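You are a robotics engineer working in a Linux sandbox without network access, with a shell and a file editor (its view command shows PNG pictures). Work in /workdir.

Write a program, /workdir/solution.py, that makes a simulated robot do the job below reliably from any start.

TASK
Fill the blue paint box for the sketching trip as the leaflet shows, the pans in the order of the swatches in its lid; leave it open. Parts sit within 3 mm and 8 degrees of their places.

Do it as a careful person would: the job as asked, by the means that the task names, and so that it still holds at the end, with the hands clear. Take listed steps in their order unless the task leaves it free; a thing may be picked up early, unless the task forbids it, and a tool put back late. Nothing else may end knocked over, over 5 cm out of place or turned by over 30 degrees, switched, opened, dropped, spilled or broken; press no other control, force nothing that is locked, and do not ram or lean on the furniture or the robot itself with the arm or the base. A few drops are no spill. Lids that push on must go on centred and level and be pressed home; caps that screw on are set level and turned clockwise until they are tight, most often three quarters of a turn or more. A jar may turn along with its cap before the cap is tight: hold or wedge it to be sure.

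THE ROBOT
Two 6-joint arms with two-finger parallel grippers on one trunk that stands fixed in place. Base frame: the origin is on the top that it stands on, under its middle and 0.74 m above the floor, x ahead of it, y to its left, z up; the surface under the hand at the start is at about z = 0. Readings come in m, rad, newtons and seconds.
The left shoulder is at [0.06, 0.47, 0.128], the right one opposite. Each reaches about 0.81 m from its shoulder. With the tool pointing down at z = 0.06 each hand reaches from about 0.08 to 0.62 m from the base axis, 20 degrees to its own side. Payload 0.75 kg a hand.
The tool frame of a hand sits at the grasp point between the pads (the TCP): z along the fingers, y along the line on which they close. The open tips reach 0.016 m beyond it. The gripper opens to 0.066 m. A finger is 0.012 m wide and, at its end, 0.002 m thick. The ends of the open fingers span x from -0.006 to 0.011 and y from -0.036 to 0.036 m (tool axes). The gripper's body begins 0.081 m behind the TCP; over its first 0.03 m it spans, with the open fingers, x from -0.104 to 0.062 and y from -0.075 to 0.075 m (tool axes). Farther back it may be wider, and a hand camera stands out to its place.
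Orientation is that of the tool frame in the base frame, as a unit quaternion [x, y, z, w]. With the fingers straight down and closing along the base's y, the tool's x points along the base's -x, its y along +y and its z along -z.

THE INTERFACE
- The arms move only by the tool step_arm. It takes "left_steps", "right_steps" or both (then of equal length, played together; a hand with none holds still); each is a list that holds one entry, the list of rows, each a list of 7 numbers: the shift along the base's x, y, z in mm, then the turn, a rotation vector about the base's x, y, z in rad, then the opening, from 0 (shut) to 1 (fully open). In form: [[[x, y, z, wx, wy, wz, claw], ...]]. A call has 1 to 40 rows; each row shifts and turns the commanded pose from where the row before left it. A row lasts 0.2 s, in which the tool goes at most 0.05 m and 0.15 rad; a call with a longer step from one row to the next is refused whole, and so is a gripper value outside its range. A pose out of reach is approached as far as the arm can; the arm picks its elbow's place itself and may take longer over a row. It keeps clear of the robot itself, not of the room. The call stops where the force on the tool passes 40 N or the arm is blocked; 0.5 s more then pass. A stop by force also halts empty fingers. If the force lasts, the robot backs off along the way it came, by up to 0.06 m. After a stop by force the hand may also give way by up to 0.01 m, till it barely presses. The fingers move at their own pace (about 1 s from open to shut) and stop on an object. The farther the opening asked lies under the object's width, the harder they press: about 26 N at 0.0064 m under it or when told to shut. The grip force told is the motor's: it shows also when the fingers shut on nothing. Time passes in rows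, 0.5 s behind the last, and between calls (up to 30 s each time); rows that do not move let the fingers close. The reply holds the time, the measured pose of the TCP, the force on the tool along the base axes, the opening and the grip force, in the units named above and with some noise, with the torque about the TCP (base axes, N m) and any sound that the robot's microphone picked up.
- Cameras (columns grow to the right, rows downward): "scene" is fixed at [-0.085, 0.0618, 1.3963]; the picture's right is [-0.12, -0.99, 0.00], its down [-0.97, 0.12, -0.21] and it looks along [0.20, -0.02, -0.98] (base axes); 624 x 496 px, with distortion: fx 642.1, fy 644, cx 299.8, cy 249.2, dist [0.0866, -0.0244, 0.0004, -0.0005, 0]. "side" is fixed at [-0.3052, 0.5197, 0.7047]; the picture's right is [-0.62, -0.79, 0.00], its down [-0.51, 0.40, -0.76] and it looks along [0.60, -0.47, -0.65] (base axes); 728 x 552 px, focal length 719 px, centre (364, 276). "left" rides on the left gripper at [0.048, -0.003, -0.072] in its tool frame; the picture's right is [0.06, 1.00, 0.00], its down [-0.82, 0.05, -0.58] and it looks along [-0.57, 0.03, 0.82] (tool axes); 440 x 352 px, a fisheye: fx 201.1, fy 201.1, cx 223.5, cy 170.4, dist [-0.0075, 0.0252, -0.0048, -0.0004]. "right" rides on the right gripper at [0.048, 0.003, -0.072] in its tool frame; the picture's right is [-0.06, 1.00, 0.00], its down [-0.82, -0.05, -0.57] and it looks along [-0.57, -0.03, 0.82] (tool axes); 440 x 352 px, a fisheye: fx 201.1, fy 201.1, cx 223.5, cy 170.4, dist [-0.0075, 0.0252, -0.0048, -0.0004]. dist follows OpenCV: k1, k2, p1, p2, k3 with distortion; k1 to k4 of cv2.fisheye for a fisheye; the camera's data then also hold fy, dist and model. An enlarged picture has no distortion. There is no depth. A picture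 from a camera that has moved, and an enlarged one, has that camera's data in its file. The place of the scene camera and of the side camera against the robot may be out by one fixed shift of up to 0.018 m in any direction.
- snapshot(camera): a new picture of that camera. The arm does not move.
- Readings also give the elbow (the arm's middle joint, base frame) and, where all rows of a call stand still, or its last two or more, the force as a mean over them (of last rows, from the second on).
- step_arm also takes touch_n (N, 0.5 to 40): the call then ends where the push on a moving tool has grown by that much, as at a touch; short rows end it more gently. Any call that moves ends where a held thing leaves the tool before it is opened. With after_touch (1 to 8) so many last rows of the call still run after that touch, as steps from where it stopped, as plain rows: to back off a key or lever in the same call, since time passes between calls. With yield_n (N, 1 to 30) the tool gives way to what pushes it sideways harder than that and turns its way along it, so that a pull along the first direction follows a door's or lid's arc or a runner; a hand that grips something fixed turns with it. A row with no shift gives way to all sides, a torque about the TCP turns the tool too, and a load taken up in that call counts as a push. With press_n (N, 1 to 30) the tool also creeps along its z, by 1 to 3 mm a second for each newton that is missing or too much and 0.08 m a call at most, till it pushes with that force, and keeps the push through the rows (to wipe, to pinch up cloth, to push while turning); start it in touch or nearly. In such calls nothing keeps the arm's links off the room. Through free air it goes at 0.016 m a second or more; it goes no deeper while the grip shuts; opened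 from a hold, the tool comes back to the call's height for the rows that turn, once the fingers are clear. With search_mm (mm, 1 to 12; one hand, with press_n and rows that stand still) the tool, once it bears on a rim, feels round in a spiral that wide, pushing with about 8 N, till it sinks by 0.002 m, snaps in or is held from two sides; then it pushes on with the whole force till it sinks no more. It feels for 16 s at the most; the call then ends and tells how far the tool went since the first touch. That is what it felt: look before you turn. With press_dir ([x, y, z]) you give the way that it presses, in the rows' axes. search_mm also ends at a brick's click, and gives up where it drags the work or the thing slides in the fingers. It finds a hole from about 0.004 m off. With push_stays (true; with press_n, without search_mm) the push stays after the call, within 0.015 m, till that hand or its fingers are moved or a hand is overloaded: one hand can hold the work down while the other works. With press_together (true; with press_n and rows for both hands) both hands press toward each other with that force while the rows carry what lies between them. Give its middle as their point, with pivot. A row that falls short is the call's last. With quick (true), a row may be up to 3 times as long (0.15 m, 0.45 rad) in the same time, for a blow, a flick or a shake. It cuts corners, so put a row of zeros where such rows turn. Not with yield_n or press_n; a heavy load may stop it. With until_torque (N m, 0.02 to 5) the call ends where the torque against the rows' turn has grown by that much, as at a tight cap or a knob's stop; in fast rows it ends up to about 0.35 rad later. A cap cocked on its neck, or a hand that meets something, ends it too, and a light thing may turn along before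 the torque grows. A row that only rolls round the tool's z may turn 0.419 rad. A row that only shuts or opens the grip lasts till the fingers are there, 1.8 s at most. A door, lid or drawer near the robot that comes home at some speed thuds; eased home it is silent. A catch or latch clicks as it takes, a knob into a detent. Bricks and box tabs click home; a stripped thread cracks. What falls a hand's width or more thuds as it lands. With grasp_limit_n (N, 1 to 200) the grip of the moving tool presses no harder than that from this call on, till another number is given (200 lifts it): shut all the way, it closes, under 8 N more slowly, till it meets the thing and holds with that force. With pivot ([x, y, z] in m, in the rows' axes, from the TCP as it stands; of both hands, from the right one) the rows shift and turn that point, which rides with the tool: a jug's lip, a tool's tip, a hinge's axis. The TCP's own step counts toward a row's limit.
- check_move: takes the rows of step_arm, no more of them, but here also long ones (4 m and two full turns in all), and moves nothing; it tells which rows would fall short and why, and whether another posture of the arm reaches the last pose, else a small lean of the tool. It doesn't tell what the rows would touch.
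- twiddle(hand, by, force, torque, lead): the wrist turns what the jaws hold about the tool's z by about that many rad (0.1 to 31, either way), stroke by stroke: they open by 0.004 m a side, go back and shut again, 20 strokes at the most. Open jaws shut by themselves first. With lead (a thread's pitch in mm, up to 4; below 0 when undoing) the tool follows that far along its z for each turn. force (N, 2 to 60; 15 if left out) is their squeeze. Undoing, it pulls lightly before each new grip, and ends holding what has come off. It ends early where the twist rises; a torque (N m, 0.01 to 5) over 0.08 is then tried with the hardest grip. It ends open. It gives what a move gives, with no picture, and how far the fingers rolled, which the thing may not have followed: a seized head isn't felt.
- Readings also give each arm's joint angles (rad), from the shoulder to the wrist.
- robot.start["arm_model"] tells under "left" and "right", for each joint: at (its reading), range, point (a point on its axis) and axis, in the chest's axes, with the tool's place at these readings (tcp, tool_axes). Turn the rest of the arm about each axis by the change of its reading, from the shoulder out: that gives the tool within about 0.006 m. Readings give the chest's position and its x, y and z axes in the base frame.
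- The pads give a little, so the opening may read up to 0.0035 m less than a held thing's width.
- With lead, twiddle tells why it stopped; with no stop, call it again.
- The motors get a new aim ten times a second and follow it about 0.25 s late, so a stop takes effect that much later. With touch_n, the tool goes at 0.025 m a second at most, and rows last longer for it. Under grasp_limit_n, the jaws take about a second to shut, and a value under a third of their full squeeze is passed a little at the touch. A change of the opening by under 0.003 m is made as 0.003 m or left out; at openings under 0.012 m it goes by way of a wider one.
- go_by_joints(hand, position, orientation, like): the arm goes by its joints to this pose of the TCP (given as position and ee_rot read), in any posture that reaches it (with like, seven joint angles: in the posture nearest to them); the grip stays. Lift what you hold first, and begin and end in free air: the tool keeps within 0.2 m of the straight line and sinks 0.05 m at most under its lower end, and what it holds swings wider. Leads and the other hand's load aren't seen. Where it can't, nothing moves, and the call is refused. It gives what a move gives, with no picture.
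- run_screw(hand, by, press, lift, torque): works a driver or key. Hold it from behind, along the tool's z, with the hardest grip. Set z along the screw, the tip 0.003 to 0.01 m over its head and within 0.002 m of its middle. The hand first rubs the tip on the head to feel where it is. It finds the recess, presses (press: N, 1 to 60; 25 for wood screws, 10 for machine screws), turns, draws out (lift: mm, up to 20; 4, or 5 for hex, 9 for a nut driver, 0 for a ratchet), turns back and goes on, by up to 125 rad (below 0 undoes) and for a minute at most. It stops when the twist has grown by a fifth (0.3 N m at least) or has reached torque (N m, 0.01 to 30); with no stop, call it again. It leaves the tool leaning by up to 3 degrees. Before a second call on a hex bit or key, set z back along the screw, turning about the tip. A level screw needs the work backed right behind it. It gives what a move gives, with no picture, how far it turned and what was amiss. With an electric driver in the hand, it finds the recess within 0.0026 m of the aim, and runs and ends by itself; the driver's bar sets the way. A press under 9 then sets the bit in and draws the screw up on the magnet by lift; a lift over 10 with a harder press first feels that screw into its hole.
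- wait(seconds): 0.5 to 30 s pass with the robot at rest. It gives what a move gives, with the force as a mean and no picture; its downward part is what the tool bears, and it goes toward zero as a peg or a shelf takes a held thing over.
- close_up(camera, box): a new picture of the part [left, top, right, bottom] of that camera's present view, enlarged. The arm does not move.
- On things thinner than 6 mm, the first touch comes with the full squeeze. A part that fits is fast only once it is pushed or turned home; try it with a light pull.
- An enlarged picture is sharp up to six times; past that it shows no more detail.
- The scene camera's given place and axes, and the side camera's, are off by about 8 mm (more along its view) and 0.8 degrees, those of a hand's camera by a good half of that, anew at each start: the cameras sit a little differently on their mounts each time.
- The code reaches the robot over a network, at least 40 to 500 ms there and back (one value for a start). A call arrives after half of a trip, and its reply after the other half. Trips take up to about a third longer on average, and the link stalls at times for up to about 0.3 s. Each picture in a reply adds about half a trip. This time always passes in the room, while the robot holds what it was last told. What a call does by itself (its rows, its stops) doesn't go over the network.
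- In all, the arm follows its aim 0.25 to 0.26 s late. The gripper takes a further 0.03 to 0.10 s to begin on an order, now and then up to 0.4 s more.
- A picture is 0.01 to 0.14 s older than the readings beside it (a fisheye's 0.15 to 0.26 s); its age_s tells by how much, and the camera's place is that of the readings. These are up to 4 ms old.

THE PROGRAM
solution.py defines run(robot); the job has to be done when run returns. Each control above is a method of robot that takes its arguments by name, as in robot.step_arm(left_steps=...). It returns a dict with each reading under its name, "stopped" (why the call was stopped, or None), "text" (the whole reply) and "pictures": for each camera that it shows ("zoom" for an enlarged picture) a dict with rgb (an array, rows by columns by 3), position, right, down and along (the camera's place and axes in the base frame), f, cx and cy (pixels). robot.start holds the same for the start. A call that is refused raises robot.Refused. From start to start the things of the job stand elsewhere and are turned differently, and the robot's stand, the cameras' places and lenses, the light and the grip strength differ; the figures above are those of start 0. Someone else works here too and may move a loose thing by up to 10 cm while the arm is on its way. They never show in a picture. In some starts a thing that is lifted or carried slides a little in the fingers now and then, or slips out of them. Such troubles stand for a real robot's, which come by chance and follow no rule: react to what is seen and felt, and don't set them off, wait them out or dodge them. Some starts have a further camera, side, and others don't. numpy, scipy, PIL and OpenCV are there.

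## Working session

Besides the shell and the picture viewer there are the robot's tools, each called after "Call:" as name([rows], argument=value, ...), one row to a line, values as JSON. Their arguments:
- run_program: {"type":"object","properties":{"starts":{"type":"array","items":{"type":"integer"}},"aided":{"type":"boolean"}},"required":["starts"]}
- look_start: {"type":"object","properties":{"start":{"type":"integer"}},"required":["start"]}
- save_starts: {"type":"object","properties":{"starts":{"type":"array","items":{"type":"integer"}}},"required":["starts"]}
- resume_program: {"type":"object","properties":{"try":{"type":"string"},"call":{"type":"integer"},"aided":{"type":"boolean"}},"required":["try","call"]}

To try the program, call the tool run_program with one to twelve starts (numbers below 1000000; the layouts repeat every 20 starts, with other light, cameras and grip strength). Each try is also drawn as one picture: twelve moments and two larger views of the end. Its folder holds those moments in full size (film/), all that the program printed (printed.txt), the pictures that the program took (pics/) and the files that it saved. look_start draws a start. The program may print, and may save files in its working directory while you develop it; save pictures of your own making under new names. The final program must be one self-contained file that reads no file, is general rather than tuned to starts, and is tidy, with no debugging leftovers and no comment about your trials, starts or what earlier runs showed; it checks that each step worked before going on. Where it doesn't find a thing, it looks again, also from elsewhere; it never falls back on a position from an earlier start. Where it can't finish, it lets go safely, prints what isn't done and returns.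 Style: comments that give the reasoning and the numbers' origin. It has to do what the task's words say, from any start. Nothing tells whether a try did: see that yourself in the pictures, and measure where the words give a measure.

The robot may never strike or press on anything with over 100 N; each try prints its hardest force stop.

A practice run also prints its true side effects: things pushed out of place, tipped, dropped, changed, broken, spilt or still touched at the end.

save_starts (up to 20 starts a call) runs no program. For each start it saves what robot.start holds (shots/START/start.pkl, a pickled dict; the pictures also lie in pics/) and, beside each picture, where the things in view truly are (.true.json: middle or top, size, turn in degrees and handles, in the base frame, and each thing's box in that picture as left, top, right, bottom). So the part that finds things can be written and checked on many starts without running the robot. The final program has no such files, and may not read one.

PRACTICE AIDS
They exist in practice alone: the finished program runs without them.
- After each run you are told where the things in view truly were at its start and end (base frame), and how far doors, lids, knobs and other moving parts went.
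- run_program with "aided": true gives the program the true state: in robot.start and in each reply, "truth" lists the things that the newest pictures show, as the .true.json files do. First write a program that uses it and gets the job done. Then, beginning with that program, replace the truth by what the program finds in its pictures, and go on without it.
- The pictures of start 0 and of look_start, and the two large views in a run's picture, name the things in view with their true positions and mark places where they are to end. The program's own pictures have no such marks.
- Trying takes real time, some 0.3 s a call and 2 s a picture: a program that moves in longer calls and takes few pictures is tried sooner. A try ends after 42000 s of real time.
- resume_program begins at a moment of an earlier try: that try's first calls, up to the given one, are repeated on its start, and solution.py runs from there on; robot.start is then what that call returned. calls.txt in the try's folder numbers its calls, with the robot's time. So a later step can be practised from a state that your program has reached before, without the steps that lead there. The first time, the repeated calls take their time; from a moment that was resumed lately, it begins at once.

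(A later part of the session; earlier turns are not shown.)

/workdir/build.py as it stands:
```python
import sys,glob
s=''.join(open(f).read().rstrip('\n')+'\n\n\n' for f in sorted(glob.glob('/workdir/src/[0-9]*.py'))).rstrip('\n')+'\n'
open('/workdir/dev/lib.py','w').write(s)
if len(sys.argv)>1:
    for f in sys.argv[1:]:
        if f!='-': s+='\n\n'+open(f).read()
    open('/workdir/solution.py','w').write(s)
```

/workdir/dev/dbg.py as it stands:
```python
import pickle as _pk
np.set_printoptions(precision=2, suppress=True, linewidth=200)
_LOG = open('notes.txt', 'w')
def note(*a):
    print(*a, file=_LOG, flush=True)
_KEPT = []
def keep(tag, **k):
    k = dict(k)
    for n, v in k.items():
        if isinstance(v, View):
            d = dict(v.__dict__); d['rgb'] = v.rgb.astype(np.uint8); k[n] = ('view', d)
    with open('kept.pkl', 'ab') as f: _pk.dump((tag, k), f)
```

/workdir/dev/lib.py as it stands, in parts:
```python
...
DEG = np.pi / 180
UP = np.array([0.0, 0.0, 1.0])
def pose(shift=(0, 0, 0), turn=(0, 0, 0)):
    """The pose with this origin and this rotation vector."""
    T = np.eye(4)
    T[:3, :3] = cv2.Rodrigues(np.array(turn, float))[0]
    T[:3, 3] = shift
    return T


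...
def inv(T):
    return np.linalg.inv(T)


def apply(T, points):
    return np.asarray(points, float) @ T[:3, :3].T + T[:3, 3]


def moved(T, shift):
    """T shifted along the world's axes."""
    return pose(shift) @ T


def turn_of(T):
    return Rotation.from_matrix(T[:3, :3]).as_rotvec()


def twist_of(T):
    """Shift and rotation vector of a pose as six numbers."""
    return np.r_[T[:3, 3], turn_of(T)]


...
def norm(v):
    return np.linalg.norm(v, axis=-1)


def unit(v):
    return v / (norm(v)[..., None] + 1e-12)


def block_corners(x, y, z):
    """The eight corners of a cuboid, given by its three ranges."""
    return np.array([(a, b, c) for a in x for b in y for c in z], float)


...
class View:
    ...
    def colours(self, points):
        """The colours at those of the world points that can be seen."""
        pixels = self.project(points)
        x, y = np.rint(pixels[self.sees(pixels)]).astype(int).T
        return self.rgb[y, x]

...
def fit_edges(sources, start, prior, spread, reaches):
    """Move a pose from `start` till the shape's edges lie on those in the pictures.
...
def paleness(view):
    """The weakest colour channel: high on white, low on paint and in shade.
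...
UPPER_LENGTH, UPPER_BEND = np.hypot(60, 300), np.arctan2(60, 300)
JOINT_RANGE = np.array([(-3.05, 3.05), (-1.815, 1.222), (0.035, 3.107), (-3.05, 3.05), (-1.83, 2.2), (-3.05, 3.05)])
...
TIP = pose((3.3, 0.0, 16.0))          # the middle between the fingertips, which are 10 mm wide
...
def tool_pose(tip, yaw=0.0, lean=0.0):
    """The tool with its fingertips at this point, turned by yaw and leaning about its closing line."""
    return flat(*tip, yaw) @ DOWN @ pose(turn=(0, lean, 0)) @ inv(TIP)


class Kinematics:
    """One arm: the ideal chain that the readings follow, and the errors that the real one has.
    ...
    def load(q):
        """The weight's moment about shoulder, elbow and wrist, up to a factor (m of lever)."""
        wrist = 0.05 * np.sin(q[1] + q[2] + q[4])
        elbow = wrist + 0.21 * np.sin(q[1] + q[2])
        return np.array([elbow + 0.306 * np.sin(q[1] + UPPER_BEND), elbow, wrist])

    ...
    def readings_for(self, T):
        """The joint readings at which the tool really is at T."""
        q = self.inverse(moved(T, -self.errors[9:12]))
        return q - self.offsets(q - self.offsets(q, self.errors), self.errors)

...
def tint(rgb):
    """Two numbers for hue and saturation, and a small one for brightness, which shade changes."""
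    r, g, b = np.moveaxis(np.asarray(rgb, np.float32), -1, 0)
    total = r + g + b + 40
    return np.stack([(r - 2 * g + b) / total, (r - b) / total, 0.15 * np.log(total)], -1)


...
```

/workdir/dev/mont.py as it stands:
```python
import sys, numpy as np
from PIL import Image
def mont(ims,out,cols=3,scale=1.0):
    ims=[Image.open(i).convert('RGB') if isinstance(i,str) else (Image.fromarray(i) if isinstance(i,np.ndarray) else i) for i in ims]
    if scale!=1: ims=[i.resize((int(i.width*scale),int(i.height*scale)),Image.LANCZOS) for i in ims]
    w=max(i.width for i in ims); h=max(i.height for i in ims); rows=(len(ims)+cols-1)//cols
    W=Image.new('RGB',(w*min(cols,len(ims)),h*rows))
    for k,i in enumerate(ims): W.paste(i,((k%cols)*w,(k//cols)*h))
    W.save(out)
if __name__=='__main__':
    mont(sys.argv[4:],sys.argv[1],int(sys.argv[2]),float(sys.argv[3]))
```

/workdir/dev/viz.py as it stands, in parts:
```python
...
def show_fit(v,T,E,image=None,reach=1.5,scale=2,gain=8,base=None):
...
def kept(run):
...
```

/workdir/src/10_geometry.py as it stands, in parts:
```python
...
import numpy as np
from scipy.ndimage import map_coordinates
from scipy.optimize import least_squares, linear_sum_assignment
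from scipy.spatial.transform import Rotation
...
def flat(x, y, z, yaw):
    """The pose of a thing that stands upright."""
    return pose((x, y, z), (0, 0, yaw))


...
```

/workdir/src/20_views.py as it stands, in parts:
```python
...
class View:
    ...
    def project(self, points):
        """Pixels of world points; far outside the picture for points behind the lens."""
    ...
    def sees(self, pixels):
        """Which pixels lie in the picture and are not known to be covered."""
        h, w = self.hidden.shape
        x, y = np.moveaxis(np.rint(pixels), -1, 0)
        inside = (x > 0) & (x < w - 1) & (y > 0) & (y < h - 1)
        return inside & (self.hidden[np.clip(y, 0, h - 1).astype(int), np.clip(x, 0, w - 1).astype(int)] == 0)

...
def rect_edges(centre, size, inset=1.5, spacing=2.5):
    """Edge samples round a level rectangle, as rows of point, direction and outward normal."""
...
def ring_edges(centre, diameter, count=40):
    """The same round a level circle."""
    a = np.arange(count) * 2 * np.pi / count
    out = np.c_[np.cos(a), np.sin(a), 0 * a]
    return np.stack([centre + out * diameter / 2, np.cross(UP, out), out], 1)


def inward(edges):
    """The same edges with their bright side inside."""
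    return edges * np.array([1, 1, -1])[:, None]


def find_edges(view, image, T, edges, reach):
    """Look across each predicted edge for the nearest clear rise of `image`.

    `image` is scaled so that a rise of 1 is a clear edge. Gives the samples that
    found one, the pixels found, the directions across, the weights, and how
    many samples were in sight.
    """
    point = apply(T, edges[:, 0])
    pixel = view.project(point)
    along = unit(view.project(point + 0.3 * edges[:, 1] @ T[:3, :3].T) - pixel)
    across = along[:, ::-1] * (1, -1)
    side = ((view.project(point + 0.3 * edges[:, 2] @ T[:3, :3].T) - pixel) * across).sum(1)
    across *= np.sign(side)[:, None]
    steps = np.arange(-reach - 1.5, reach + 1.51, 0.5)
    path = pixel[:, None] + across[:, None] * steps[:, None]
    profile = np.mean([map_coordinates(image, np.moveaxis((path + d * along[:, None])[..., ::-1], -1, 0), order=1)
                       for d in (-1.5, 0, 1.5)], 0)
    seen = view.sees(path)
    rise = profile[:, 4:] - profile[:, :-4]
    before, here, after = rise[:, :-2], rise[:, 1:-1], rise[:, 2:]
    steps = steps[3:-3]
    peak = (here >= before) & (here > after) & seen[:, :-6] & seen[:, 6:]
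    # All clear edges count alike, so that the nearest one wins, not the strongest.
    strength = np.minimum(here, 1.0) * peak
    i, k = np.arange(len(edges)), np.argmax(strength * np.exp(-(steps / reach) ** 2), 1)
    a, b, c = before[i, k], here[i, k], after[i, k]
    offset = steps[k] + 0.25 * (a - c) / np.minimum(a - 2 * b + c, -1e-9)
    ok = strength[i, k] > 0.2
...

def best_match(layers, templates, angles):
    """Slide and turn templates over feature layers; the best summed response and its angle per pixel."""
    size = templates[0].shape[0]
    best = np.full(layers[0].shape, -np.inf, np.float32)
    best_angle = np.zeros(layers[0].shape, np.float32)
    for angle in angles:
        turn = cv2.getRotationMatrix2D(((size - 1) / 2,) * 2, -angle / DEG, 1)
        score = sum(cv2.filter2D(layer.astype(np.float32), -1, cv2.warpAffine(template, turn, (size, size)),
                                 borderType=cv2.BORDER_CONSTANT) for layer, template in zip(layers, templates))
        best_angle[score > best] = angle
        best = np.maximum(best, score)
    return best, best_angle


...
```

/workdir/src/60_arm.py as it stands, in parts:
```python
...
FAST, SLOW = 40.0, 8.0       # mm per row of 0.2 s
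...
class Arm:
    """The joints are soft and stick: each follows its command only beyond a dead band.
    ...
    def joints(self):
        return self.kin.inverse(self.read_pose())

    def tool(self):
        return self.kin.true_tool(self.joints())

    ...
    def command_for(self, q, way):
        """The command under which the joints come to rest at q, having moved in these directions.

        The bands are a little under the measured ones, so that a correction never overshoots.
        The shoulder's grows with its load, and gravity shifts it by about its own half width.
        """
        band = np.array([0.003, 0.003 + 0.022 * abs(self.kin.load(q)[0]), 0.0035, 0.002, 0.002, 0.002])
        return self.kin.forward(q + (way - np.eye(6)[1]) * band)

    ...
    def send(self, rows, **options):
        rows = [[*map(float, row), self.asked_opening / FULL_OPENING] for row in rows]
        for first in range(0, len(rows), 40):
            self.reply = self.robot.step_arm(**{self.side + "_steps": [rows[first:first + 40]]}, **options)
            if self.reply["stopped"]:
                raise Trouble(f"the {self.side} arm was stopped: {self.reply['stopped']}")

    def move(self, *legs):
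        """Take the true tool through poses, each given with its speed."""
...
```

View /workdir/dev/m.png

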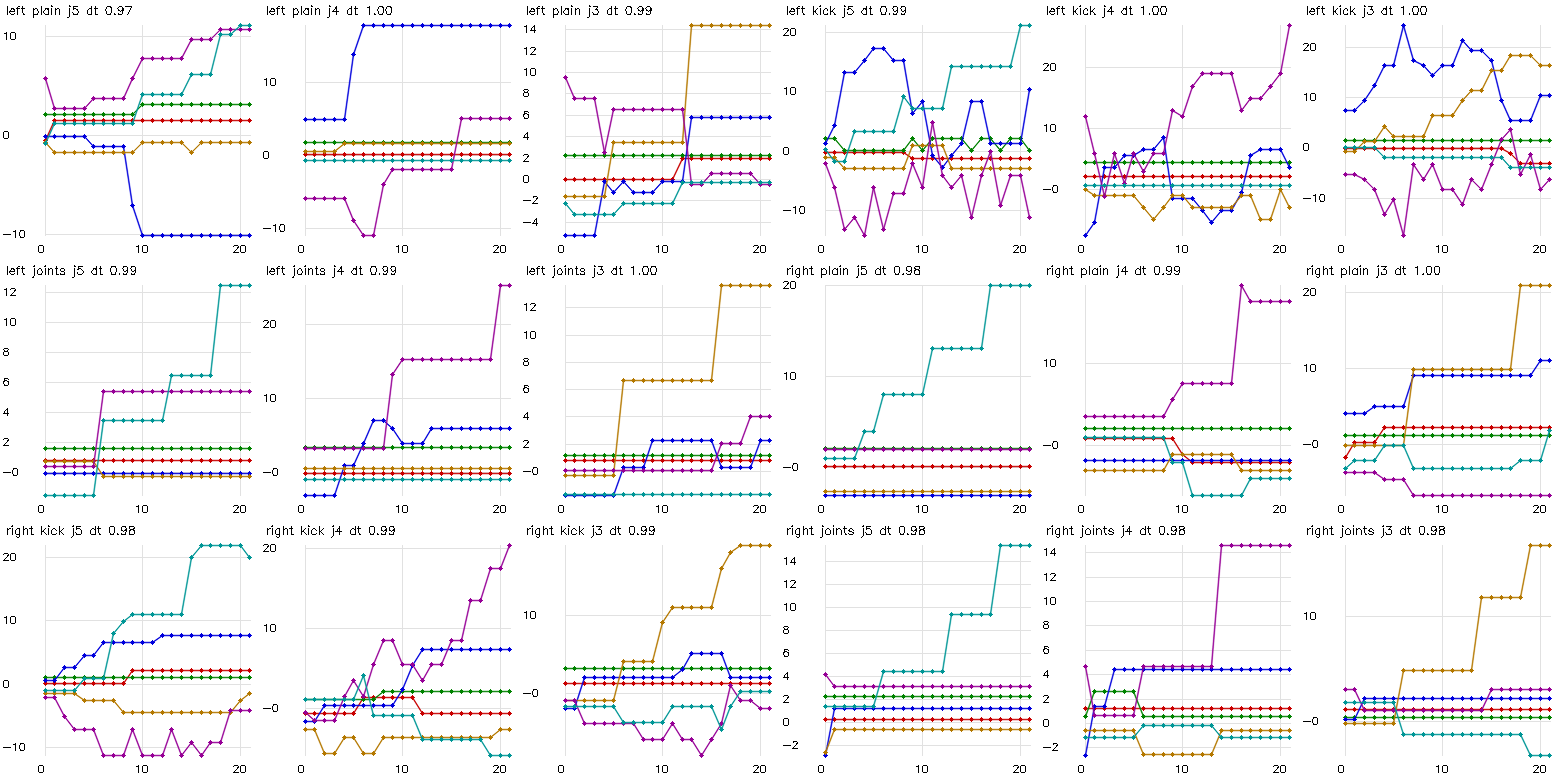

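```bash
cd /workdir
python3 - <<'E'
import re
p='/workdir/src/60_arm.py'; s=open(p).read()
s=s.replace("""        The bands are a little under the measured ones, so that a correction never overshoots.
        The shoulder's grows with its load, and gravity shifts it by about its own half width.
""","""        The bands' half widths were measured by rocking each joint. The shoulder's grows
        with its load, and gravity shifts it by about its own half width.
""")
s=s.replace("band = np.array([0.003, 0.003 + 0.022 * abs(self.kin.load(q)[0]), 0.0035, 0.002, 0.002, 0.002])","band = np.array([0.0025, 0.001 + 0.034 * abs(self.kin.load(q)[0]), 0.0055, 0.0028, 0.0022, 0.0028])")
open(p,'w').write(s)
E
cat > dev/exp4.py <<'E'
def run(robot):
    out = []
    rng = np.random.default_rng(int(robot.start['left_position'][0] * 1e4))
    arms = [Arm(robot, s) for s in ('left', 'right')]
    for a in arms: a.move((tool_pose((240, -500 * a.kin.sign, 260)), FAST))
    for a in arms:
        n = 0
        while n < 18:
            p = np.array([rng.uniform(150, 380), -a.kin.sign * rng.uniform(-80, 300), 50])
            T = tool_pose(p, rng.choice([0, np.pi]) + np.pi / 2 + rng.normal() * .2, rng.choice([0, 0, 15, -15]) * DEG)
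            q = a.kin.readings_for(T)
            if min((q - JOINT_RANGE[:, 0]).min(), (JOINT_RANGE[:, 1] - q).min(), a.kin.readings_for(moved(T, UP * 60))[2] - UPPER_BEND - 0.3, q[4] - 0.3) < .05: continue
            mode = n % 3; n += 1; log = []
            for k, h in enumerate((28, 16, 7, 0)):
                G = moved(T, UP * h); E = a.tool()
                if k == 0: a.move((moved(T, UP * 55), FAST), (G, SLOW))
                elif mode == 0: a.move((G, 4))
                else:
                    last = moved(T, UP * (28, 16, 7)[k - 1]); gain = (1, .5)[mode - 1]
                    row = np.r_[G[:3, 3] - last[:3, 3] + gain * (last[:3, 3] - E[:3, 3]), gain * turn_of(last @ inv(E))]
                    a.send([row / 3] * 3)
                log.append((G, a.tool(), a.joints() - a.kin.readings_for(G), a.way.copy()))
            out.append((a.side, mode, q, log))
            a.move((moved(T, UP * 12), 4)); log.append((moved(T, UP * 12), a.tool(), a.joints() - a.kin.readings_for(moved(T, UP * 12)), a.way.copy()))
            a.move((moved(T, UP * 60), FAST))
        a.move((tool_pose((240, -500 * a.kin.sign, 260)), FAST))
    _pk.dump(out, open('id.pkl', 'wb'))
E
python3 build.py dev/dbg.py dev/exp4.py
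```

```text
(no output)
```

Call:
run_program(starts=[1,3], aided=true)

```text
start 1: the program ran to its end; ended at 462 s after 223 calls; force stops 0; side effects: none; picture: runs/012_start1/film.png
truly, at the start (base frame, m): blue paint box middle [0.26, 0.01, 0.008], turned -90.0 degrees; large yellow paint pan middle [0.327, 0.333, 0.006], turned -136.0 degrees; large orange paint pan middle [0.25, 0.341, 0.006], turned 18.0 degrees; large red paint pan middle [0.229, 0.405, 0.006], turned 113.0 degrees; large pink paint pan middle [0.318, 0.193, 0.006], turned -74.0 degrees; large purple paint pan middle [0.107, 0.153, 0.006], turned 1.0 degrees; large blue paint pan middle [0.176, 0.376, 0.006], turned -157.0 degrees; large teal paint pan middle [0.273, 0.259, 0.006], turned 37.0 degrees; large green paint pan middle [0.124, 0.054, 0.006], turned 149.0 degrees; large beige paint pan middle [0.409, 0.16, 0.006], turned -15.0 degrees; large brown paint pan middle [0.434, 0.223, 0.006], turned -83.0 degrees; large grey paint pan middle [0.451, 0.303, 0.006], turned -38.0 degrees; large black paint pan middle [0.171, 0.17, 0.006], turned 59.0 degrees; little water cup middle [0.254, -0.298, 0.011], turned 44.0 degrees; little water cup middle [0.339, -0.258, 0.011], turned -120.0 degrees; blotting block middle [0.043, -0.227, 0.01], turned -108.0 degrees
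truly, at the end (base frame, m): blue paint box middle [0.26, 0.01, 0.008], turned -90.0 degrees; large yellow paint pan middle [0.327, 0.333, 0.006], turned -136.0 degrees; large orange paint pan middle [0.25, 0.341, 0.006], turned 18.0 degrees; large red paint pan middle [0.229, 0.405, 0.006], turned 113.0 degrees; large pink paint pan middle [0.318, 0.193, 0.006], turned -74.0 degrees; large purple paint pan middle [0.107, 0.153, 0.006], turned 1.0 degrees; large blue paint pan middle [0.176, 0.376, 0.006], turned -157.0 degrees; large teal paint pan middle [0.273, 0.259, 0.006], turned 37.0 degrees; large green paint pan middle [0.124, 0.054, 0.006], turned 149.0 degrees; large beige paint pan middle [0.409, 0.16, 0.006], turned -15.0 degrees; large brown paint pan middle [0.434, 0.223, 0.006], turned -83.0 degrees; large grey paint pan middle [0.451, 0.303, 0.006], turned -38.0 degrees; large black paint pan middle [0.171, 0.17, 0.006], turned 59.0 degrees; little water cup middle [0.254, -0.298, 0.011], turned 44.0 degrees; little water cup middle [0.339, -0.258, 0.011], turned -120.0 degrees; blotting block middle [0.043, -0.227, 0.01], turned -108.0 degrees

start 3: the program ran to its end; ended at 414 s after 221 calls; force stops 0; side effects: none; picture: runs/012_start3/film.png
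truly, at the start (base frame, m): blue paint box middle [0.31, 0.042, 0.008], turned -89.0 degrees; large yellow paint pan middle [0.248, -0.123, 0.006], turned 30.0 degrees; large orange paint pan middle [0.307, 0.362, 0.006], turned 64.0 degrees; large red paint pan middle [0.235, 0.225, 0.006], turned -135.0 degrees; large pink paint pan middle [0.292, 0.434, 0.006], turned -178.0 degrees; large purple paint pan middle [0.389, 0.214, 0.006], turned -55.0 degrees; large blue paint pan middle [0.456, 0.207, 0.006], turned -22.0 degrees; large teal paint pan middle [0.422, 0.295, 0.006], turned 85.0 degrees; large green paint pan middle [0.491, 0.366, 0.006], turned 63.0 degrees; large beige paint pan middle [0.362, 0.505, 0.006], turned 48.0 degrees; large brown paint pan middle [0.399, 0.454, 0.006], turned -141.0 degrees; large grey paint pan middle [0.303, 0.308, 0.006], turned -28.0 degrees; large black paint pan middle [0.192, 0.075, 0.006], turned -155.0 degrees; little water cup middle [0.087, -0.122, 0.011], turned -71.0 degrees; little water cup middle [0.11, -0.001, 0.011], turned 38.0 degrees; blotting block middle [0.411, -0.115, 0.01], turned -69.0 degrees
truly, at the end (base frame, m): blue paint box middle [0.31, 0.042, 0.008], turned -89.0 degrees; large yellow paint pan middle [0.248, -0.123, 0.006], turned 30.0 degrees; large orange paint pan middle [0.307, 0.362, 0.006], turned 64.0 degrees; large red paint pan middle [0.141, 0.258, 0.006], turned -142.0 degrees; large pink paint pan middle [0.292, 0.434, 0.006], turned -178.0 degrees; large purple paint pan middle [0.389, 0.214, 0.006], turned -55.0 degrees; large blue paint pan middle [0.456, 0.207, 0.006], turned -22.0 degrees; large teal paint pan middle [0.422, 0.295, 0.006], turned 85.0 degrees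; large green paint pan middle [0.491, 0.366, 0.006], turned 63.0 degrees; large beige paint pan middle [0.362, 0.505, 0.006], turned 48.0 degrees; large brown paint pan middle [0.399, 0.454, 0.006], turned -141.0 degrees; large grey paint pan middle [0.303, 0.308, 0.006], turned -28.0 degrees; large black paint pan middle [0.192, 0.075, 0.006], turned -155.0 degrees; little water cup middle [0.087, -0.122, 0.011], turned -71.0 degrees; little water cup middle [0.11, -0.001, 0.011], turned 38.0 degrees; blotting block middle [0.411, -0.115, 0.01], turned -69.0 degrees
```

```bash
cd /workdir/dev && cat > t20.py <<'E'
from viz import *
import sys
np.set_printoptions(precision=1,suppress=True,linewidth=200)
R={}
for s in sys.argv[1:]:
  for side,mode,q,log in pickle.load(open(f'../runs/{s}/id.pkl','rb')):
    K=Kinematics(side,np.eye(4))
    for k,(G,E,dq,way) in enumerate(log):
        d=(E@TIP)[:3,3]-(G@TIP)[:3,3]; r=unit(np.r_[G[:2,3]-K.shoulder[:2],0]); t=np.cross(UP,r); w=turn_of(E@inv(G))*1e3
        R.setdefault((mode if k else -1,k),[]).append(np.r_[d@r,d@t,d[2],w@r,w@t,w[2],dq*1e3])
for key in sorted(R):
    A=np.array(R[key]); print(key,len(A),'mean',A.mean(0)[:6],'rms',np.sqrt((A**2).mean(0))[:6],'max',abs(A).max(0)[:6],'q',np.sqrt((A**2).mean(0))[6:])
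E
python3 t20.py 012_start1 012_start3
```

```text
(-1, 0) 72 mean [-0.   0.3  0.9  0.7  8.7  0.6] rms [ 1.6  1.4  2.6  5.8 14.1  5. ] max [ 4.7  4.6  7.7 13.3 30.  15.9] q [ 4.8 11.8 19.6  7.4 22.4  8.8]
(0, 1) 24 mean [ 0.1 -0.4  0.2 -0.6  2.8 -0.7] rms [0.9 1.1 1.6 2.7 5.6 3.3] max [ 1.8  2.8  5.8  6.6 16.7  8.2] q [2.1 4.7 6.7 2.9 7.3 4.2]
(0, 2) 24 mean [ 0.   0.2  0.1  1.4 -0.2 -1.1] rms [1.  0.5 1.1 2.7 3.7 4.3] max [ 3.5  1.1  3.   6.5 11.9 11. ] q [1.6 3.4 5.8 2.7 4.4 4.8]
(0, 3) 24 mean [-0.1  0.1 -0.3 -0.6  0.1  1.1] rms [0.8 0.9 1.  3.1 4.3 3.4] max [ 1.7  2.5  2.7  6.  11.6  7.3] q [2.3 2.5 4.6 3.3 5.6 4.9]
(0, 4) 24 mean [ 0.2 -0.1 -0.7 -0.6 -0.6  1.3] rms [1.  0.7 1.8 3.2 4.7 4.4] max [ 2.4  1.5  3.6  6.1 10.  11.7] q [2.3 4.2 7.9 3.3 8.  4.7]
(1, 1) 24 mean [-0.   0.2 -0.  -0.9  2.5 -0. ] rms [0.7 0.5 1.  3.2 4.5 3.1] max [ 1.2  1.1  4.   8.9 11.3  6.8] q [2.4 4.7 6.8 3.7 6.4 5.2]
(1, 2) 24 mean [-0.   0.3 -0.3  0.5  0.4 -0.5] rms [0.7 0.6 1.4 2.8 3.3 3.3] max [1.6 1.5 5.5 7.1 9.8 7.7] q [2.1 4.2 4.8 3.2 3.9 4.3]
(1, 3) 24 mean [-0.1  0.2 -0.   0.2  0.1 -0.5] rms [0.7 0.8 1.8 2.8 4.1 3.2] max [ 1.2  1.7  5.6  7.6 10.8  6.1] q [1.9 3.1 4.4 3.9 5.3 4.5]
(1, 4) 24 mean [-0.3 -0.3 -1.   0.4 -0.3  1.2] rms [1.2 1.3 4.5 2.6 7.6 4.6] max [ 3.6  2.5 17.2  5.2 26.9 13.8] q [3.4 6.3 7.7 4.  7.3 6.2]
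(2, 1) 24 mean [ 0.1  0.3 -0.   1.2  6.6 -0.6] rms [ 0.5  1.1  1.5  5.  10.5  3.7] max [ 1.   2.5  3.7 10.1 24.   7.9] q [ 3.4  8.3 11.3  6.5 14.   7. ]
(2, 2) 24 mean [-0.1  0.2 -0.2  0.1  3.5 -0.3] rms [0.8 0.8 1.8 2.7 6.4 2.7] max [ 2.5  1.9  7.2  6.7 19.4  4.8] q [2.3 4.4 5.3 3.4 7.5 4. ]
(2, 3) 24 mean [-0.1  0.1  0.2 -0.1  1.6  0.7] rms [0.7 0.6 0.9 2.5 4.2 3. ] max [ 1.9  1.5  2.5  5.2 15.4  6.4] q [1.8 3.  4.2 3.1 6.  3.9]
(2, 4) 24 mean [-0.1 -0.6 -0.9 -0.7 -1.  -1.7] rms [0.9 1.1 1.9 1.7 5.1 4.3] max [ 2.7  2.   5.9  3.6 21.  11.1] q [2.9 4.2 4.8 2.2 5.8 5. ]
```

```bash
cd /workdir/dev && cat > t21.py <<'E'
from viz import *
import lib
np.set_printoptions(precision=2,suppress=True,linewidth=200)
def rod_outline(a,b,radius,eye,spacing=1.0):
    along=unit(b-a); out=unit(np.cross(along,a-eye))
    points=np.linspace(a,b,max(3,int(norm(b-a)/spacing)))
    return [np.array([(p+radius*n,along,n) for p in points]) for n in (out,-out)]
def block_outline(size,middle,radius,eye,inset=1.5):
    core=np.array(size)/2-radius; rows=[]
    for axis in range(3):
        if core[axis]<=inset: continue
        i,j=np.delete(np.arange(3),axis); half=np.eye(3)[axis]*(core[axis]-inset)
        for si in(-1,1):
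            for sj in(-1,1):
                corner=np.zeros(3); corner[[i,j]]=si,sj; c=middle+corner*core
                rows+=[e for e in rod_outline(c-half,c+half,radius,eye) if (e[0,2]*corner).min()>-1e-6]
    return np.vstack(rows)
def eye_of(v,T): return apply(inv(T),v.camera[:3,3])
def own(v,T,z): return np.median(v.colours(apply(T,block_corners(np.linspace(-5,5,7),np.linspace(-8,8,9),(z,)))),0)
def unlike(v,c):
    rgb=cv2.GaussianBlur(v.rgb,(0,0),1.2); return norm(tint(rgb)-tint(c))
if __name__=='__main__':
  K=kept('009_start1')+kept('009_start3'); ims=[]
  for name,sizes in (('pan',[(17,28,.5)]),('blotting block',[(22,40,20)]),('eraser',[(18,36,12)])):
    for k in K:
        if k['name']!=name: continue
        v=k['view']; T=k['T']; size=np.array(sizes[0],float); top={'pan':12}.get(name,size[2])
        if k['tag']=='held' and name=='blotting block': size[1]=k['opening']+.5
        rad={'pan':0,'eraser':1.5,'blotting block':1.5}[name]
        v.hidden[:]=0
        E=lambda v,T: block_outline(size,np.array([0,0,top-size[2]/2]),rad,eye_of(v,T),2 if name=='pan' else 1)
        im=unlike(v,own(v,T,top))/.06
        sp=[4,4,3,.01,.01,.1]
        f=fit_edges([(v,im,E)],T,T,sp,(30,20,10,5))
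        if name=='pan': im=paleness(v)
        f=fit_edges([(v,im,E)],f.pose,T,sp,(4,3,2))
        print(name,k['tag'],round(f.share,2),f.count,twist_of(inv(T)@f.pose)*[1,1,1,57,57,57],f.pose[:3,3],k.get('opening'), apply(inv(v.tool@TIP),f.pose[:3,3]))
        if k['tag']!='down': ims.append(show_fit(v,f.pose,E,im,3,1,4))
  mont(ims,'m.png',4)
E
python3 t21.py
```

```text
pan hover 1.0 74 [ 2.19  1.42 -0.17  0.04 -1.89  0.56] [143.39 142.22  -0.17] None [-2.29 -0.76 39.29]
pan down 1.0 74 [ 2.49  1.53 -0.52 -0.11 -1.71  0.53] [143.69 142.33  -0.52] None [-2.3   2.85  7.44]
pan held 1.0 74 [ 2.59 -2.07 -0.39  0.09 -1.71  0.26] [144.37 143.2   21.11] 29.4 [-2.51 -0.26  7.04]
pan hover 1.0 74 [-0.02 -1.96 -1.1   0.11 -1.88 -0.21] [141.18 138.84  -1.1 ] None [ 0.07 -1.75 40.4 ]
pan down 1.0 74 [ 0.42 -2.45 -0.45  0.06 -1.71 -0.15] [141.62 138.35  -0.45] None [ 2.21 -0.33  8.64]
pan held 1.0 74 [ 0.13 -1.2   0.04  0.08 -1.56 -0.08] [136.44 142.2   20.76] 29.4 [ 2.57 -0.25  6.94]
pan hover 1.0 74 [ 1.77 -1.07  1.21  0.03 -1.6   1.14] [310.47 244.98   1.21] None [-2.42 -1.3  38.25]
pan down 1.0 74 [ 2.33 -0.77  1.24 -0.14 -1.36  1.11] [310.74 245.56   1.24] None [-2.11  0.48  5.47]
pan held 0.99 73 [ 2.12 -0.28  1.58  0.03 -1.19  0.53] [309.89 249.37  25.99] 29.4 [-2.57 -0.25  2.87]
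pan hover 1.0 74 [ 0.3  -1.71  1.63 -0.33 -1.58 -2.49] [421.32 308.23   1.63] None [ 0.26 -1.43 38.5 ]
pan down 1.0 74 [ 0.37 -1.76  1.12 -0.33 -1.41 -2.49] [421.38 308.3    1.12] None [ 0.39 -0.53  6.71]
pan held 1.0 74 [-0.3  -0.64  1.46 -0.26 -1.36 -1.26] [417.5  306.2   22.04] 29.6 [0.98 0.05 5.19]
blotting block hover 0.91 122 [ 1.23  2.3  -1.82 -0.06 -0.84 -1.15] [  74.59 -238.13   -1.82] None [-1.83  1.65 46.55]
blotting block down 0.93 124 [ 1.17  2.32 -1.56  0.13 -0.64 -1.15] [  74.55 -238.18   -1.56] None [-0.44  1.74 12.55]
blotting block held 0.91 111 [ 1.78 -0.03 -1.56  0.26 -0.65 -0.15] [  77.16 -239.19   22.65] 33.9 [-1.8  -0.27 11.77]
blotting block hover 0.85 114 [ 0.25 -1.66 -0.16 -0.08 -0.98 -0.65] [ 413.84 -101.54   -0.16] None [-0.84 -1.76 46.41]
blotting block down 0.85 114 [ 0.29 -0.69 -3.4  -0.02 -0.95 -0.83] [ 412.93 -101.87   -3.4 ] None [ 1.38 -0.16 15.56]
blotting block held 0.84 102 [ 0.43  1.04 -1.68  0.2  -0.35 -0.07] [ 412.13 -104.52   19.16] 33.6 [ 0.9   0.13 13.22]
eraser hover 0.7 71 [-0.97  0.15  1.25 -0.13  0.05 -3.41] [ 232.52 -181.5     1.25] None [ 1.07  1.54 38.64]
eraser down 0.7 71 [-0.94  0.3   1.23  0.1   0.23 -3.38] [ 232.41 -181.39    1.23] None [3.97 0.32 5.15]
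eraser held 0.55 56 [-0.13  0.55  0.09 -0.13 -0.12 -3.61] [ 229.67 -185.13   22.79] 34.9 [ 3.26 -0.09  5.84]
eraser hover 0.73 74 [ 0.54 -0.08  4.32  0.09 -0.09  2.66] [ 499.35 -182.4     4.32] None [ 0.53  0.18 35.61]
eraser down 0.7 71 [-0.59 -0.62  1.18 -0.19 -0.25  2.73] [ 498.31 -183.1     1.18] None [-1.81  3.12  4.93]
eraser held 0.71 72 [ 1.44  2.88  4.19 -0.22  0.04  1.93] [ 499.31 -181.91   25.85] 34.6 [ 0.73 -0.98  0.45]
```

View /workdir/dev/m.png

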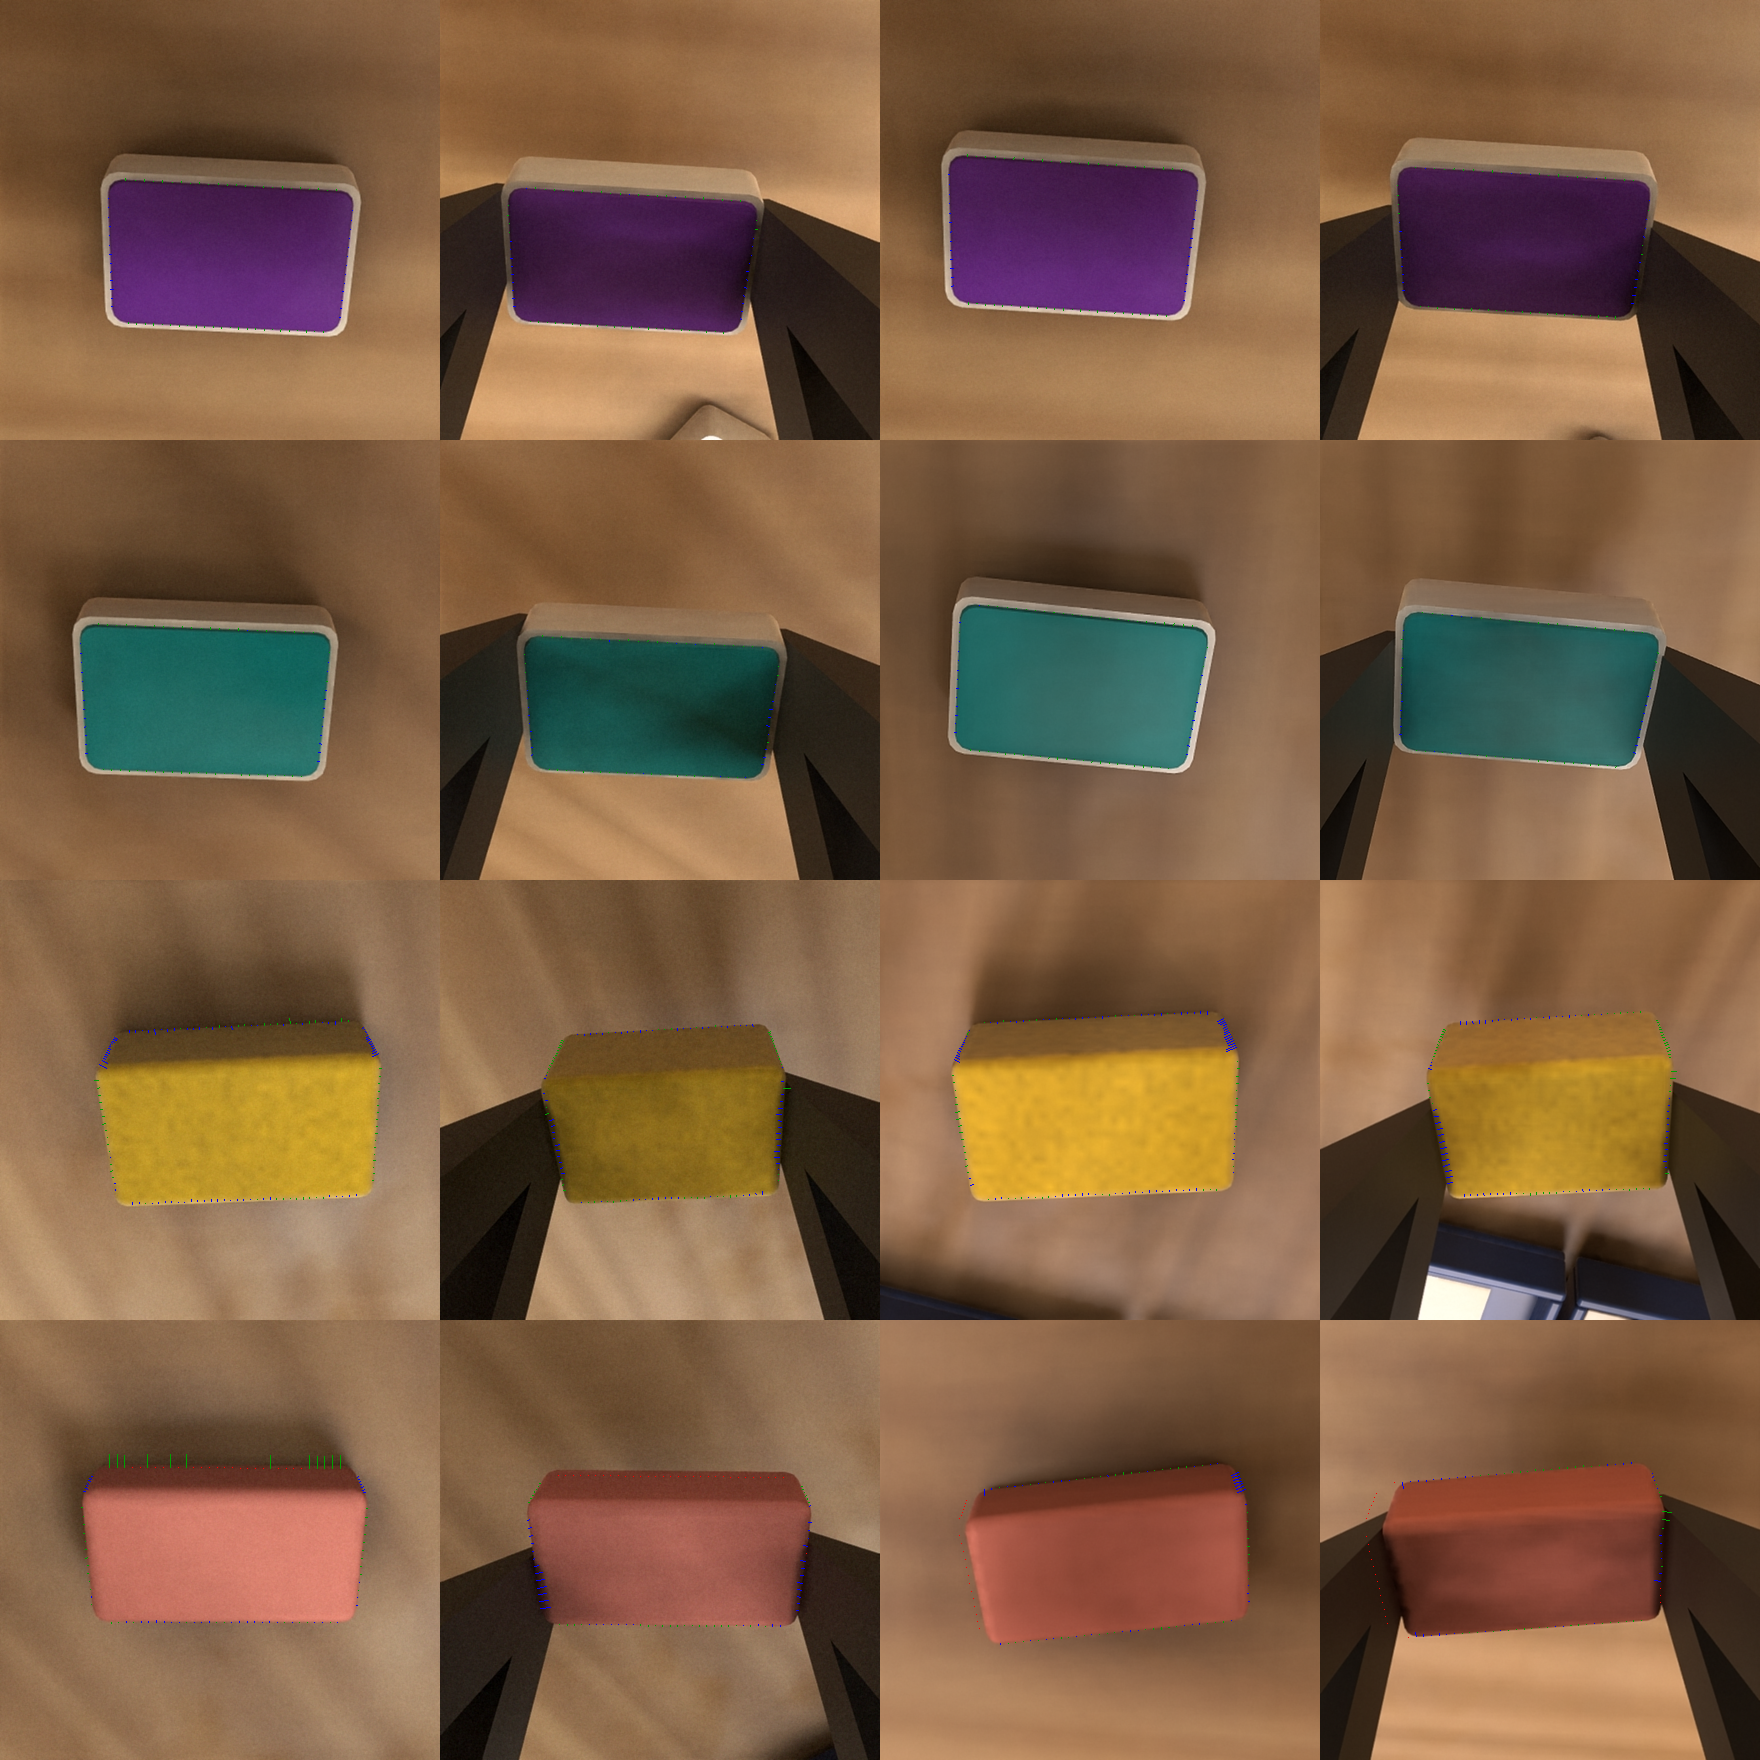

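```bash
cd /workdir && python3 - <<'E'
p='/workdir/src/20_views.py'; s=open(p).read()
s=s.replace("""    `image` is scaled so that a rise of 1 is a clear edge. Gives the samples that
    found one, the pixels found, the directions across, the weights, and how
    many samples were in sight.
""","""    `image` is scaled so that a rise of 1 is a clear edge; in one with three channels,
    any change of colour counts as a rise. Gives the samples that found an edge, the
    pixels found, the directions across, the weights, and how many samples were in sight.
""")
s=s.replace("""    profile = np.mean([map_coordinates(image, np.moveaxis((path + d * along[:, None])[..., ::-1], -1, 0), order=1)
                       for d in (-1.5, 0, 1.5)], 0)
    seen = view.sees(path)
    rise = profile[:, 4:] - profile[:, :-4]
""","""    profile = np.mean([cv2.remap(image, (path + d * along[:, None]).astype(np.float32), None, cv2.INTER_LINEAR)
                       for d in (-1.5, 0, 1.5)], 0)
    seen = view.sees(path)
    rise = profile[:, 4:] - profile[:, :-4]
    if rise.ndim == 3:
        rise = norm(rise)
""")
s=s.replace('''def inward(edges):''','''def rod_edges(a, b, radius, eye, spacing=1.0):
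    """The same along the two sides of a round bar's outline, as seen from the point eye."""
    along = unit(b - a)
    out = unit(np.cross(along, a - eye))
    points = np.linspace(a, b, max(3, int(norm(b - a) / spacing)))
    return [np.array([(p + radius * side, along, side) for p in points]) for side in (out, -out)]


def block_edges(size, top, radius, eye, inset):
    """The same round the outline of a cuboid with rounded edges, each of which is a bar."""
    core, middle, rows = np.array(size) / 2 - radius, UP * (top - size[2] / 2), []
    for axis in np.flatnonzero(core > inset):
        half = np.eye(3)[axis] * (core[axis] - inset)
        for corner in np.insert([(-1, -1), (-1, 1), (1, -1), (1, 1)], axis, 0, 1):
            centre = middle + corner * core
            rows += [side for side in rod_edges(centre - half, centre + half, radius, eye)
                     if (side[0, 2] * corner).min() > -1e-6]
    return np.vstack(rows)


def inward(edges):''')
s=s.replace('''def best_match(''','''def colourfulness(view):
    """All three channels, with a change of 8 % as the unit."""
    return np.log(cv2.GaussianBlur(view.rgb, (0, 0), 1.2) + 20) / 0.08


def best_match(''')
open(p,'w').write(s)
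p='/workdir/src/10_geometry.py'; s=open(p).read()
s=s.replace("from scipy.ndimage import map_coordinates\n","")
open(p,'w').write(s)
E
python3 build.py; cd dev; cat > t22.py <<'E'
from viz import *
import sys
np.set_printoptions(precision=2,suppress=True,linewidth=200)
def eye_of(v,T): return apply(inv(T),v.camera[:3,3])
def red(v,sg): return (-sg*tint(cv2.GaussianBlur(v.rgb,(0,0),1.2))[...,0]/.04).astype(np.float32)
M={'pan':([17,28,.5,12.],lambda p,e:[(paleness,block_edges(p[:3],p[3],0,e,2)),(colourfulness,rect_edges(UP*(p[3]-p[2]),(19,30),2.5,1)),(colourfulness,block_edges((19,30,11.5),11.5,0,e,6)[:0])],[5,5,5,.01]),
 'blotting block':([22,40,20,1.5],lambda p,e:[(lambda v:red(v,1),block_edges(p[:3],p[2],p[3],e,1))],[1,.01,1,3]),
 'eraser':([17.5,36,10,1.5],lambda p,e:[(lambda v:red(v,-1),block_edges(p[:3],p[2],p[3],e,1))],[3,.01,5,3]),
 'cup':([36,31,22.],lambda p,e:[(colourfulness,ring_edges(UP*p[2],p[0],80)),(colourfulness,ring_edges(UP*p[2],p[1],80))],[.01,5,.01])}
K=kept('009_start1')+kept('009_start3'); ims=[]
for name,(p,model,sp) in M.items():
    p0=p=np.array(p,float); ks=[k for k in K if k['name']==name and k['tag'] in('hover','down')]
    for k in ks: k['view'].hidden[:]=0
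    Ts=[]
    for k in ks:
        v=k['view']; src=[(v,f(v),E) for f,E in model(p,eye_of(v,k['T'])) if len(E)]
        if name=='pan': src=[(v,(norm(tint(cv2.GaussianBlur(v.rgb,(0,0),1.2))-tint(v.rgb[220,220]))/.06).astype(np.float32),src[0][2])]
        fs=[fit_edges(src,k['T']@pose((a,b,0)),k['T'],[4,4,2,1e-4,1e-4,.1 if name!='cup' else 1e-4],(14,10,5)) for a in(-2,0,2) for b in(-2,0,2)]
        Ts.append(max(fs,key=lambda f:f.count).pose)
    X=np.zeros((len(ks),4))
    for reach in(6,4,3,3):
        data=[]
        for k,T,x in zip(ks,Ts,X):
            v=k['view']; T=T@flat(*x); e=eye_of(v,T); d=[]
            for f,E in model(p,e):
                if not len(E): d.append(None); continue
                P,F,A,W,n=find_edges(v,f(v),T,E,reach); idx=[np.argmin(norm(E[:,0]-q)) for q in P]; d.append((idx,F,A,len(E)))
            data.append((e,d))
        def res(z):
            q=z[:len(p)]; r=[(q-p0)/sp]
            for k,T,x,(e,d) in zip(ks,Ts,z[len(p):].reshape(-1,4),data):
                for (f,E),(_,E0),m in zip(model(q,e),model(p,e),d):
                    if m is None: continue
                    idx,F,A,n=m
                    pts=E[idx,0] if len(E)==n else E[[np.argmin(norm(E[:,0]-u)) for u in E0[idx,0]],0]
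                    r.append(((k['view'].project(apply(T@flat(*x),pts))-F)*A).sum(1))
                r.append([x[3]*(name=='cup')*100])
            return np.concatenate(r)
        s=least_squares(res,np.r_[p,X.ravel()],loss='soft_l1',f_scale=.5,max_nfev=12); p=s.x[:len(p)]; X=s.x[len(p):].reshape(-1,4)
    print(name,p,'rms',np.median(abs(s.fun)))
    for k,T,x in zip(ks,Ts,X): print('   ',k['tag'],(T@flat(*x))[:3,3])
E
python3 t22.py
```

```text
pan [17.27 28.06  0.58 12.  ] rms 0.13294639137707936
    hover [143.19 142.22  -0.57]
    down [143.5  142.35  -0.75]
    hover [141.01 138.82  -1.57]
    down [141.44 138.34  -0.74]
    hover [310.34 244.86   0.9 ]
    down [310.63 245.5    1.04]
    hover [421.23 308.19   1.  ]
    down [421.3  308.27   0.7 ]
blotting block [22.  40.  20.   1.5] rms 1.3490905992341595e-07
    hover [  77.5  -249.74   33.59]
    down [  81.54 -266.76   74.4 ]
    hover [ 415.01 -103.48    0.  ]
    down [ 415.01 -103.48    0.  ]
eraser [17.76 36.    9.27  0.82] rms 0.1459223291299942
    hover [ 233.31 -183.26   -0.15]
    down [ 233.86 -184.68   -0.04]
    hover [ 497.14 -184.69    0.  ]
    down [ 497.14 -184.69    0.  ]
cup [36.   31.32 22.  ] rms 0.1791978071484705
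    hover [ 370.35 -271.74   -1.06]
    down [ 370.07 -271.65   -1.48]
    hover [  89.88 -112.75   -0.23]
    down [  90.05 -112.59   -0.54]
```

```bash
cd /workdir/dev; sed -i 's/return (-sg\*tint/return (sg*tint/' t22.py; python3 t22.py | tail -15
```

```text
pan [17.27 28.06  0.58 12.  ] rms 0.13294639137707936
    hover [143.19 142.22  -0.57]
    down [143.5  142.35  -0.75]
    hover [141.01 138.82  -1.57]
    down [141.44 138.34  -0.74]
    hover [310.34 244.86   0.9 ]
    down [310.63 245.5    1.04]
    hover [421.23 308.19   1.  ]
    down [421.3  308.27   0.7 ]
blotting block [21.95 40.   20.42  1.84] rms 0.2297455332895345
    hover [  74.56 -238.39   -1.6 ]
    down [  74.56 -238.47   -1.37]
    hover [ 413.92 -101.81    0.24]
    down [ 413.   -102.17   -3.06]Traceback (most recent call last):
  File "/workdir/dev/t22.py", line 39, in <module>
    s=least_squares(res,np.r_[p,X.ravel()],loss='soft_l1',f_scale=.5,max_nfev=12); p=s.x[:len(p)]; X=s.x[len(p):].reshape(-1,4)
    return func(*args, **kwargs)
    result = trf(vector_fun.fun, vector_fun.jac, x0, f0, J0, lb, ub, ftol, xtol,
                 gtol, max_nfev, x_scale, loss_function, tr_solver,
                 tr_options.copy(), verbose, callback=callback_wrapped)
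    return trf_no_bounds(
        fun, jac, x0, f0, J0, ftol, xtol, gtol, max_nfev, x_scale,
        loss_function, tr_solver, tr_options, verbose, callback=callback)
    f_new = fun(x_new)
    self._update_fun()
    ~~~~~~~~~~~~~~~~^^
    self.f = self.fun_wrapped(xp_copy(self.x))
             ~~~~~~~~~~~~~~~~^^^^^^^^^^^^^^^^^
    return np.atleast_1d(self.fun(x))
                         ~~~~~~~~^^^
    return self.f(x, *self.args, **self.kwargs)
           ~~~~~~^^^^^^^^^^^^^^^^^^^^^^^^^^^^^^
  File "/workdir/dev/t22.py", line 32, in res
    for (f,E),(_,E0),m in zip(model(q,e),model(p,e),d):
                              ~~~~~^^^^^
  File "/workdir/dev/t22.py", line 8, in <lambda>
    'eraser':([17.5,36,10,1.5],lambda p,e:[(lambda v:red(v,-1),block_edges(p[:3],p[2],p[3],e,1))],[3,.01,5,3]),
                                                               ~~~~~~~~~~~^^^^^^^^^^^^^^^^^^^^^
  File "/workdir/dev/lib.py", line 174, in block_edges
    return np.vstack(rows)
           ~~~~~~~~~^^^^^^
    return _nx.concatenate(arrs, 0, dtype=dtype, casting=casting)
           ~~~~~~~~~~~~~~~^^^^^^^^^^^^^^^^^^^^^^^^^^^^^^^^^^^^^^^
ValueError: need at least one array to concatenate
```

```bash
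cd /workdir/dev; sed -i 's/\[3,.01,5,3\]/[1,.01,2,.05]/; s/(14,10,5))/(24,14,10,5))/' t22.py; python3 t22.py | tail -10
```

```text
eraser [17.78 36.   10.39  1.5 ] rms 0.22212631345836598
    hover [ 232.61 -181.36    2.7 ]
    down [ 232.52 -181.29    2.79]
    hover [ 498.14 -182.95    3.53]
    down [ 498.27 -183.06    2.88]
cup [36.   31.32 22.  ] rms 0.17989945009342678
    hover [ 370.35 -271.74   -1.06]
    down [ 370.07 -271.65   -1.48]
    hover [  89.88 -112.75   -0.23]
    down [  90.05 -112.59   -0.54]
```

```bash
cd /workdir/dev; for h in 10 12 14; do sed "s/'eraser':(\[17.5,36,10,1.5\]/'eraser':([18,36,$h,2.]/; s/\[1,.01,2,.05\]/[.3,.01,.01,.3]/; s/^    p0=p=/    if name!='eraser': continue\n    p0=p=/" t22.py > t22b.py; python3 t22b.py; done; cat > t23.py <<'E'
from viz import *
K=kept('009_start1')+kept('009_start3')
mont([np.clip(k['view'].rgb*1.3,0,255).astype(np.uint8)[80:360] for k in K if k['name']=='eraser' and k['tag']=='down'],'m.png',2,1.6)
E
python3 t23.py
```

```text
eraser [19.8 36.  10.   4. ] rms 0.25210520803626013
    hover [ 231.83 -182.33    5.54]
    down [ 231.9  -182.04    4.99]
    hover [ 499.38 -182.71    6.26]
    down [ 502.79 -183.18    9.81]
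eraser [18.82 36.   12.    2.11] rms 0.334836558806507
    hover [ 232.49 -181.49    0.91]
    down [ 232.22 -181.65    1.54]
    hover [ 498.58 -182.85    2.28]
    down [ 499.2  -182.83    2.2 ]
eraser [18.05 36.   14.    1.9 ] rms 0.22588501942025718
    hover [ 232.54 -181.47   -0.6 ]
    down [ 232.42 -181.42   -0.47]
    hover [ 498.3  -182.92    0.28]
    down [ 498.53 -183.04   -0.31]
```

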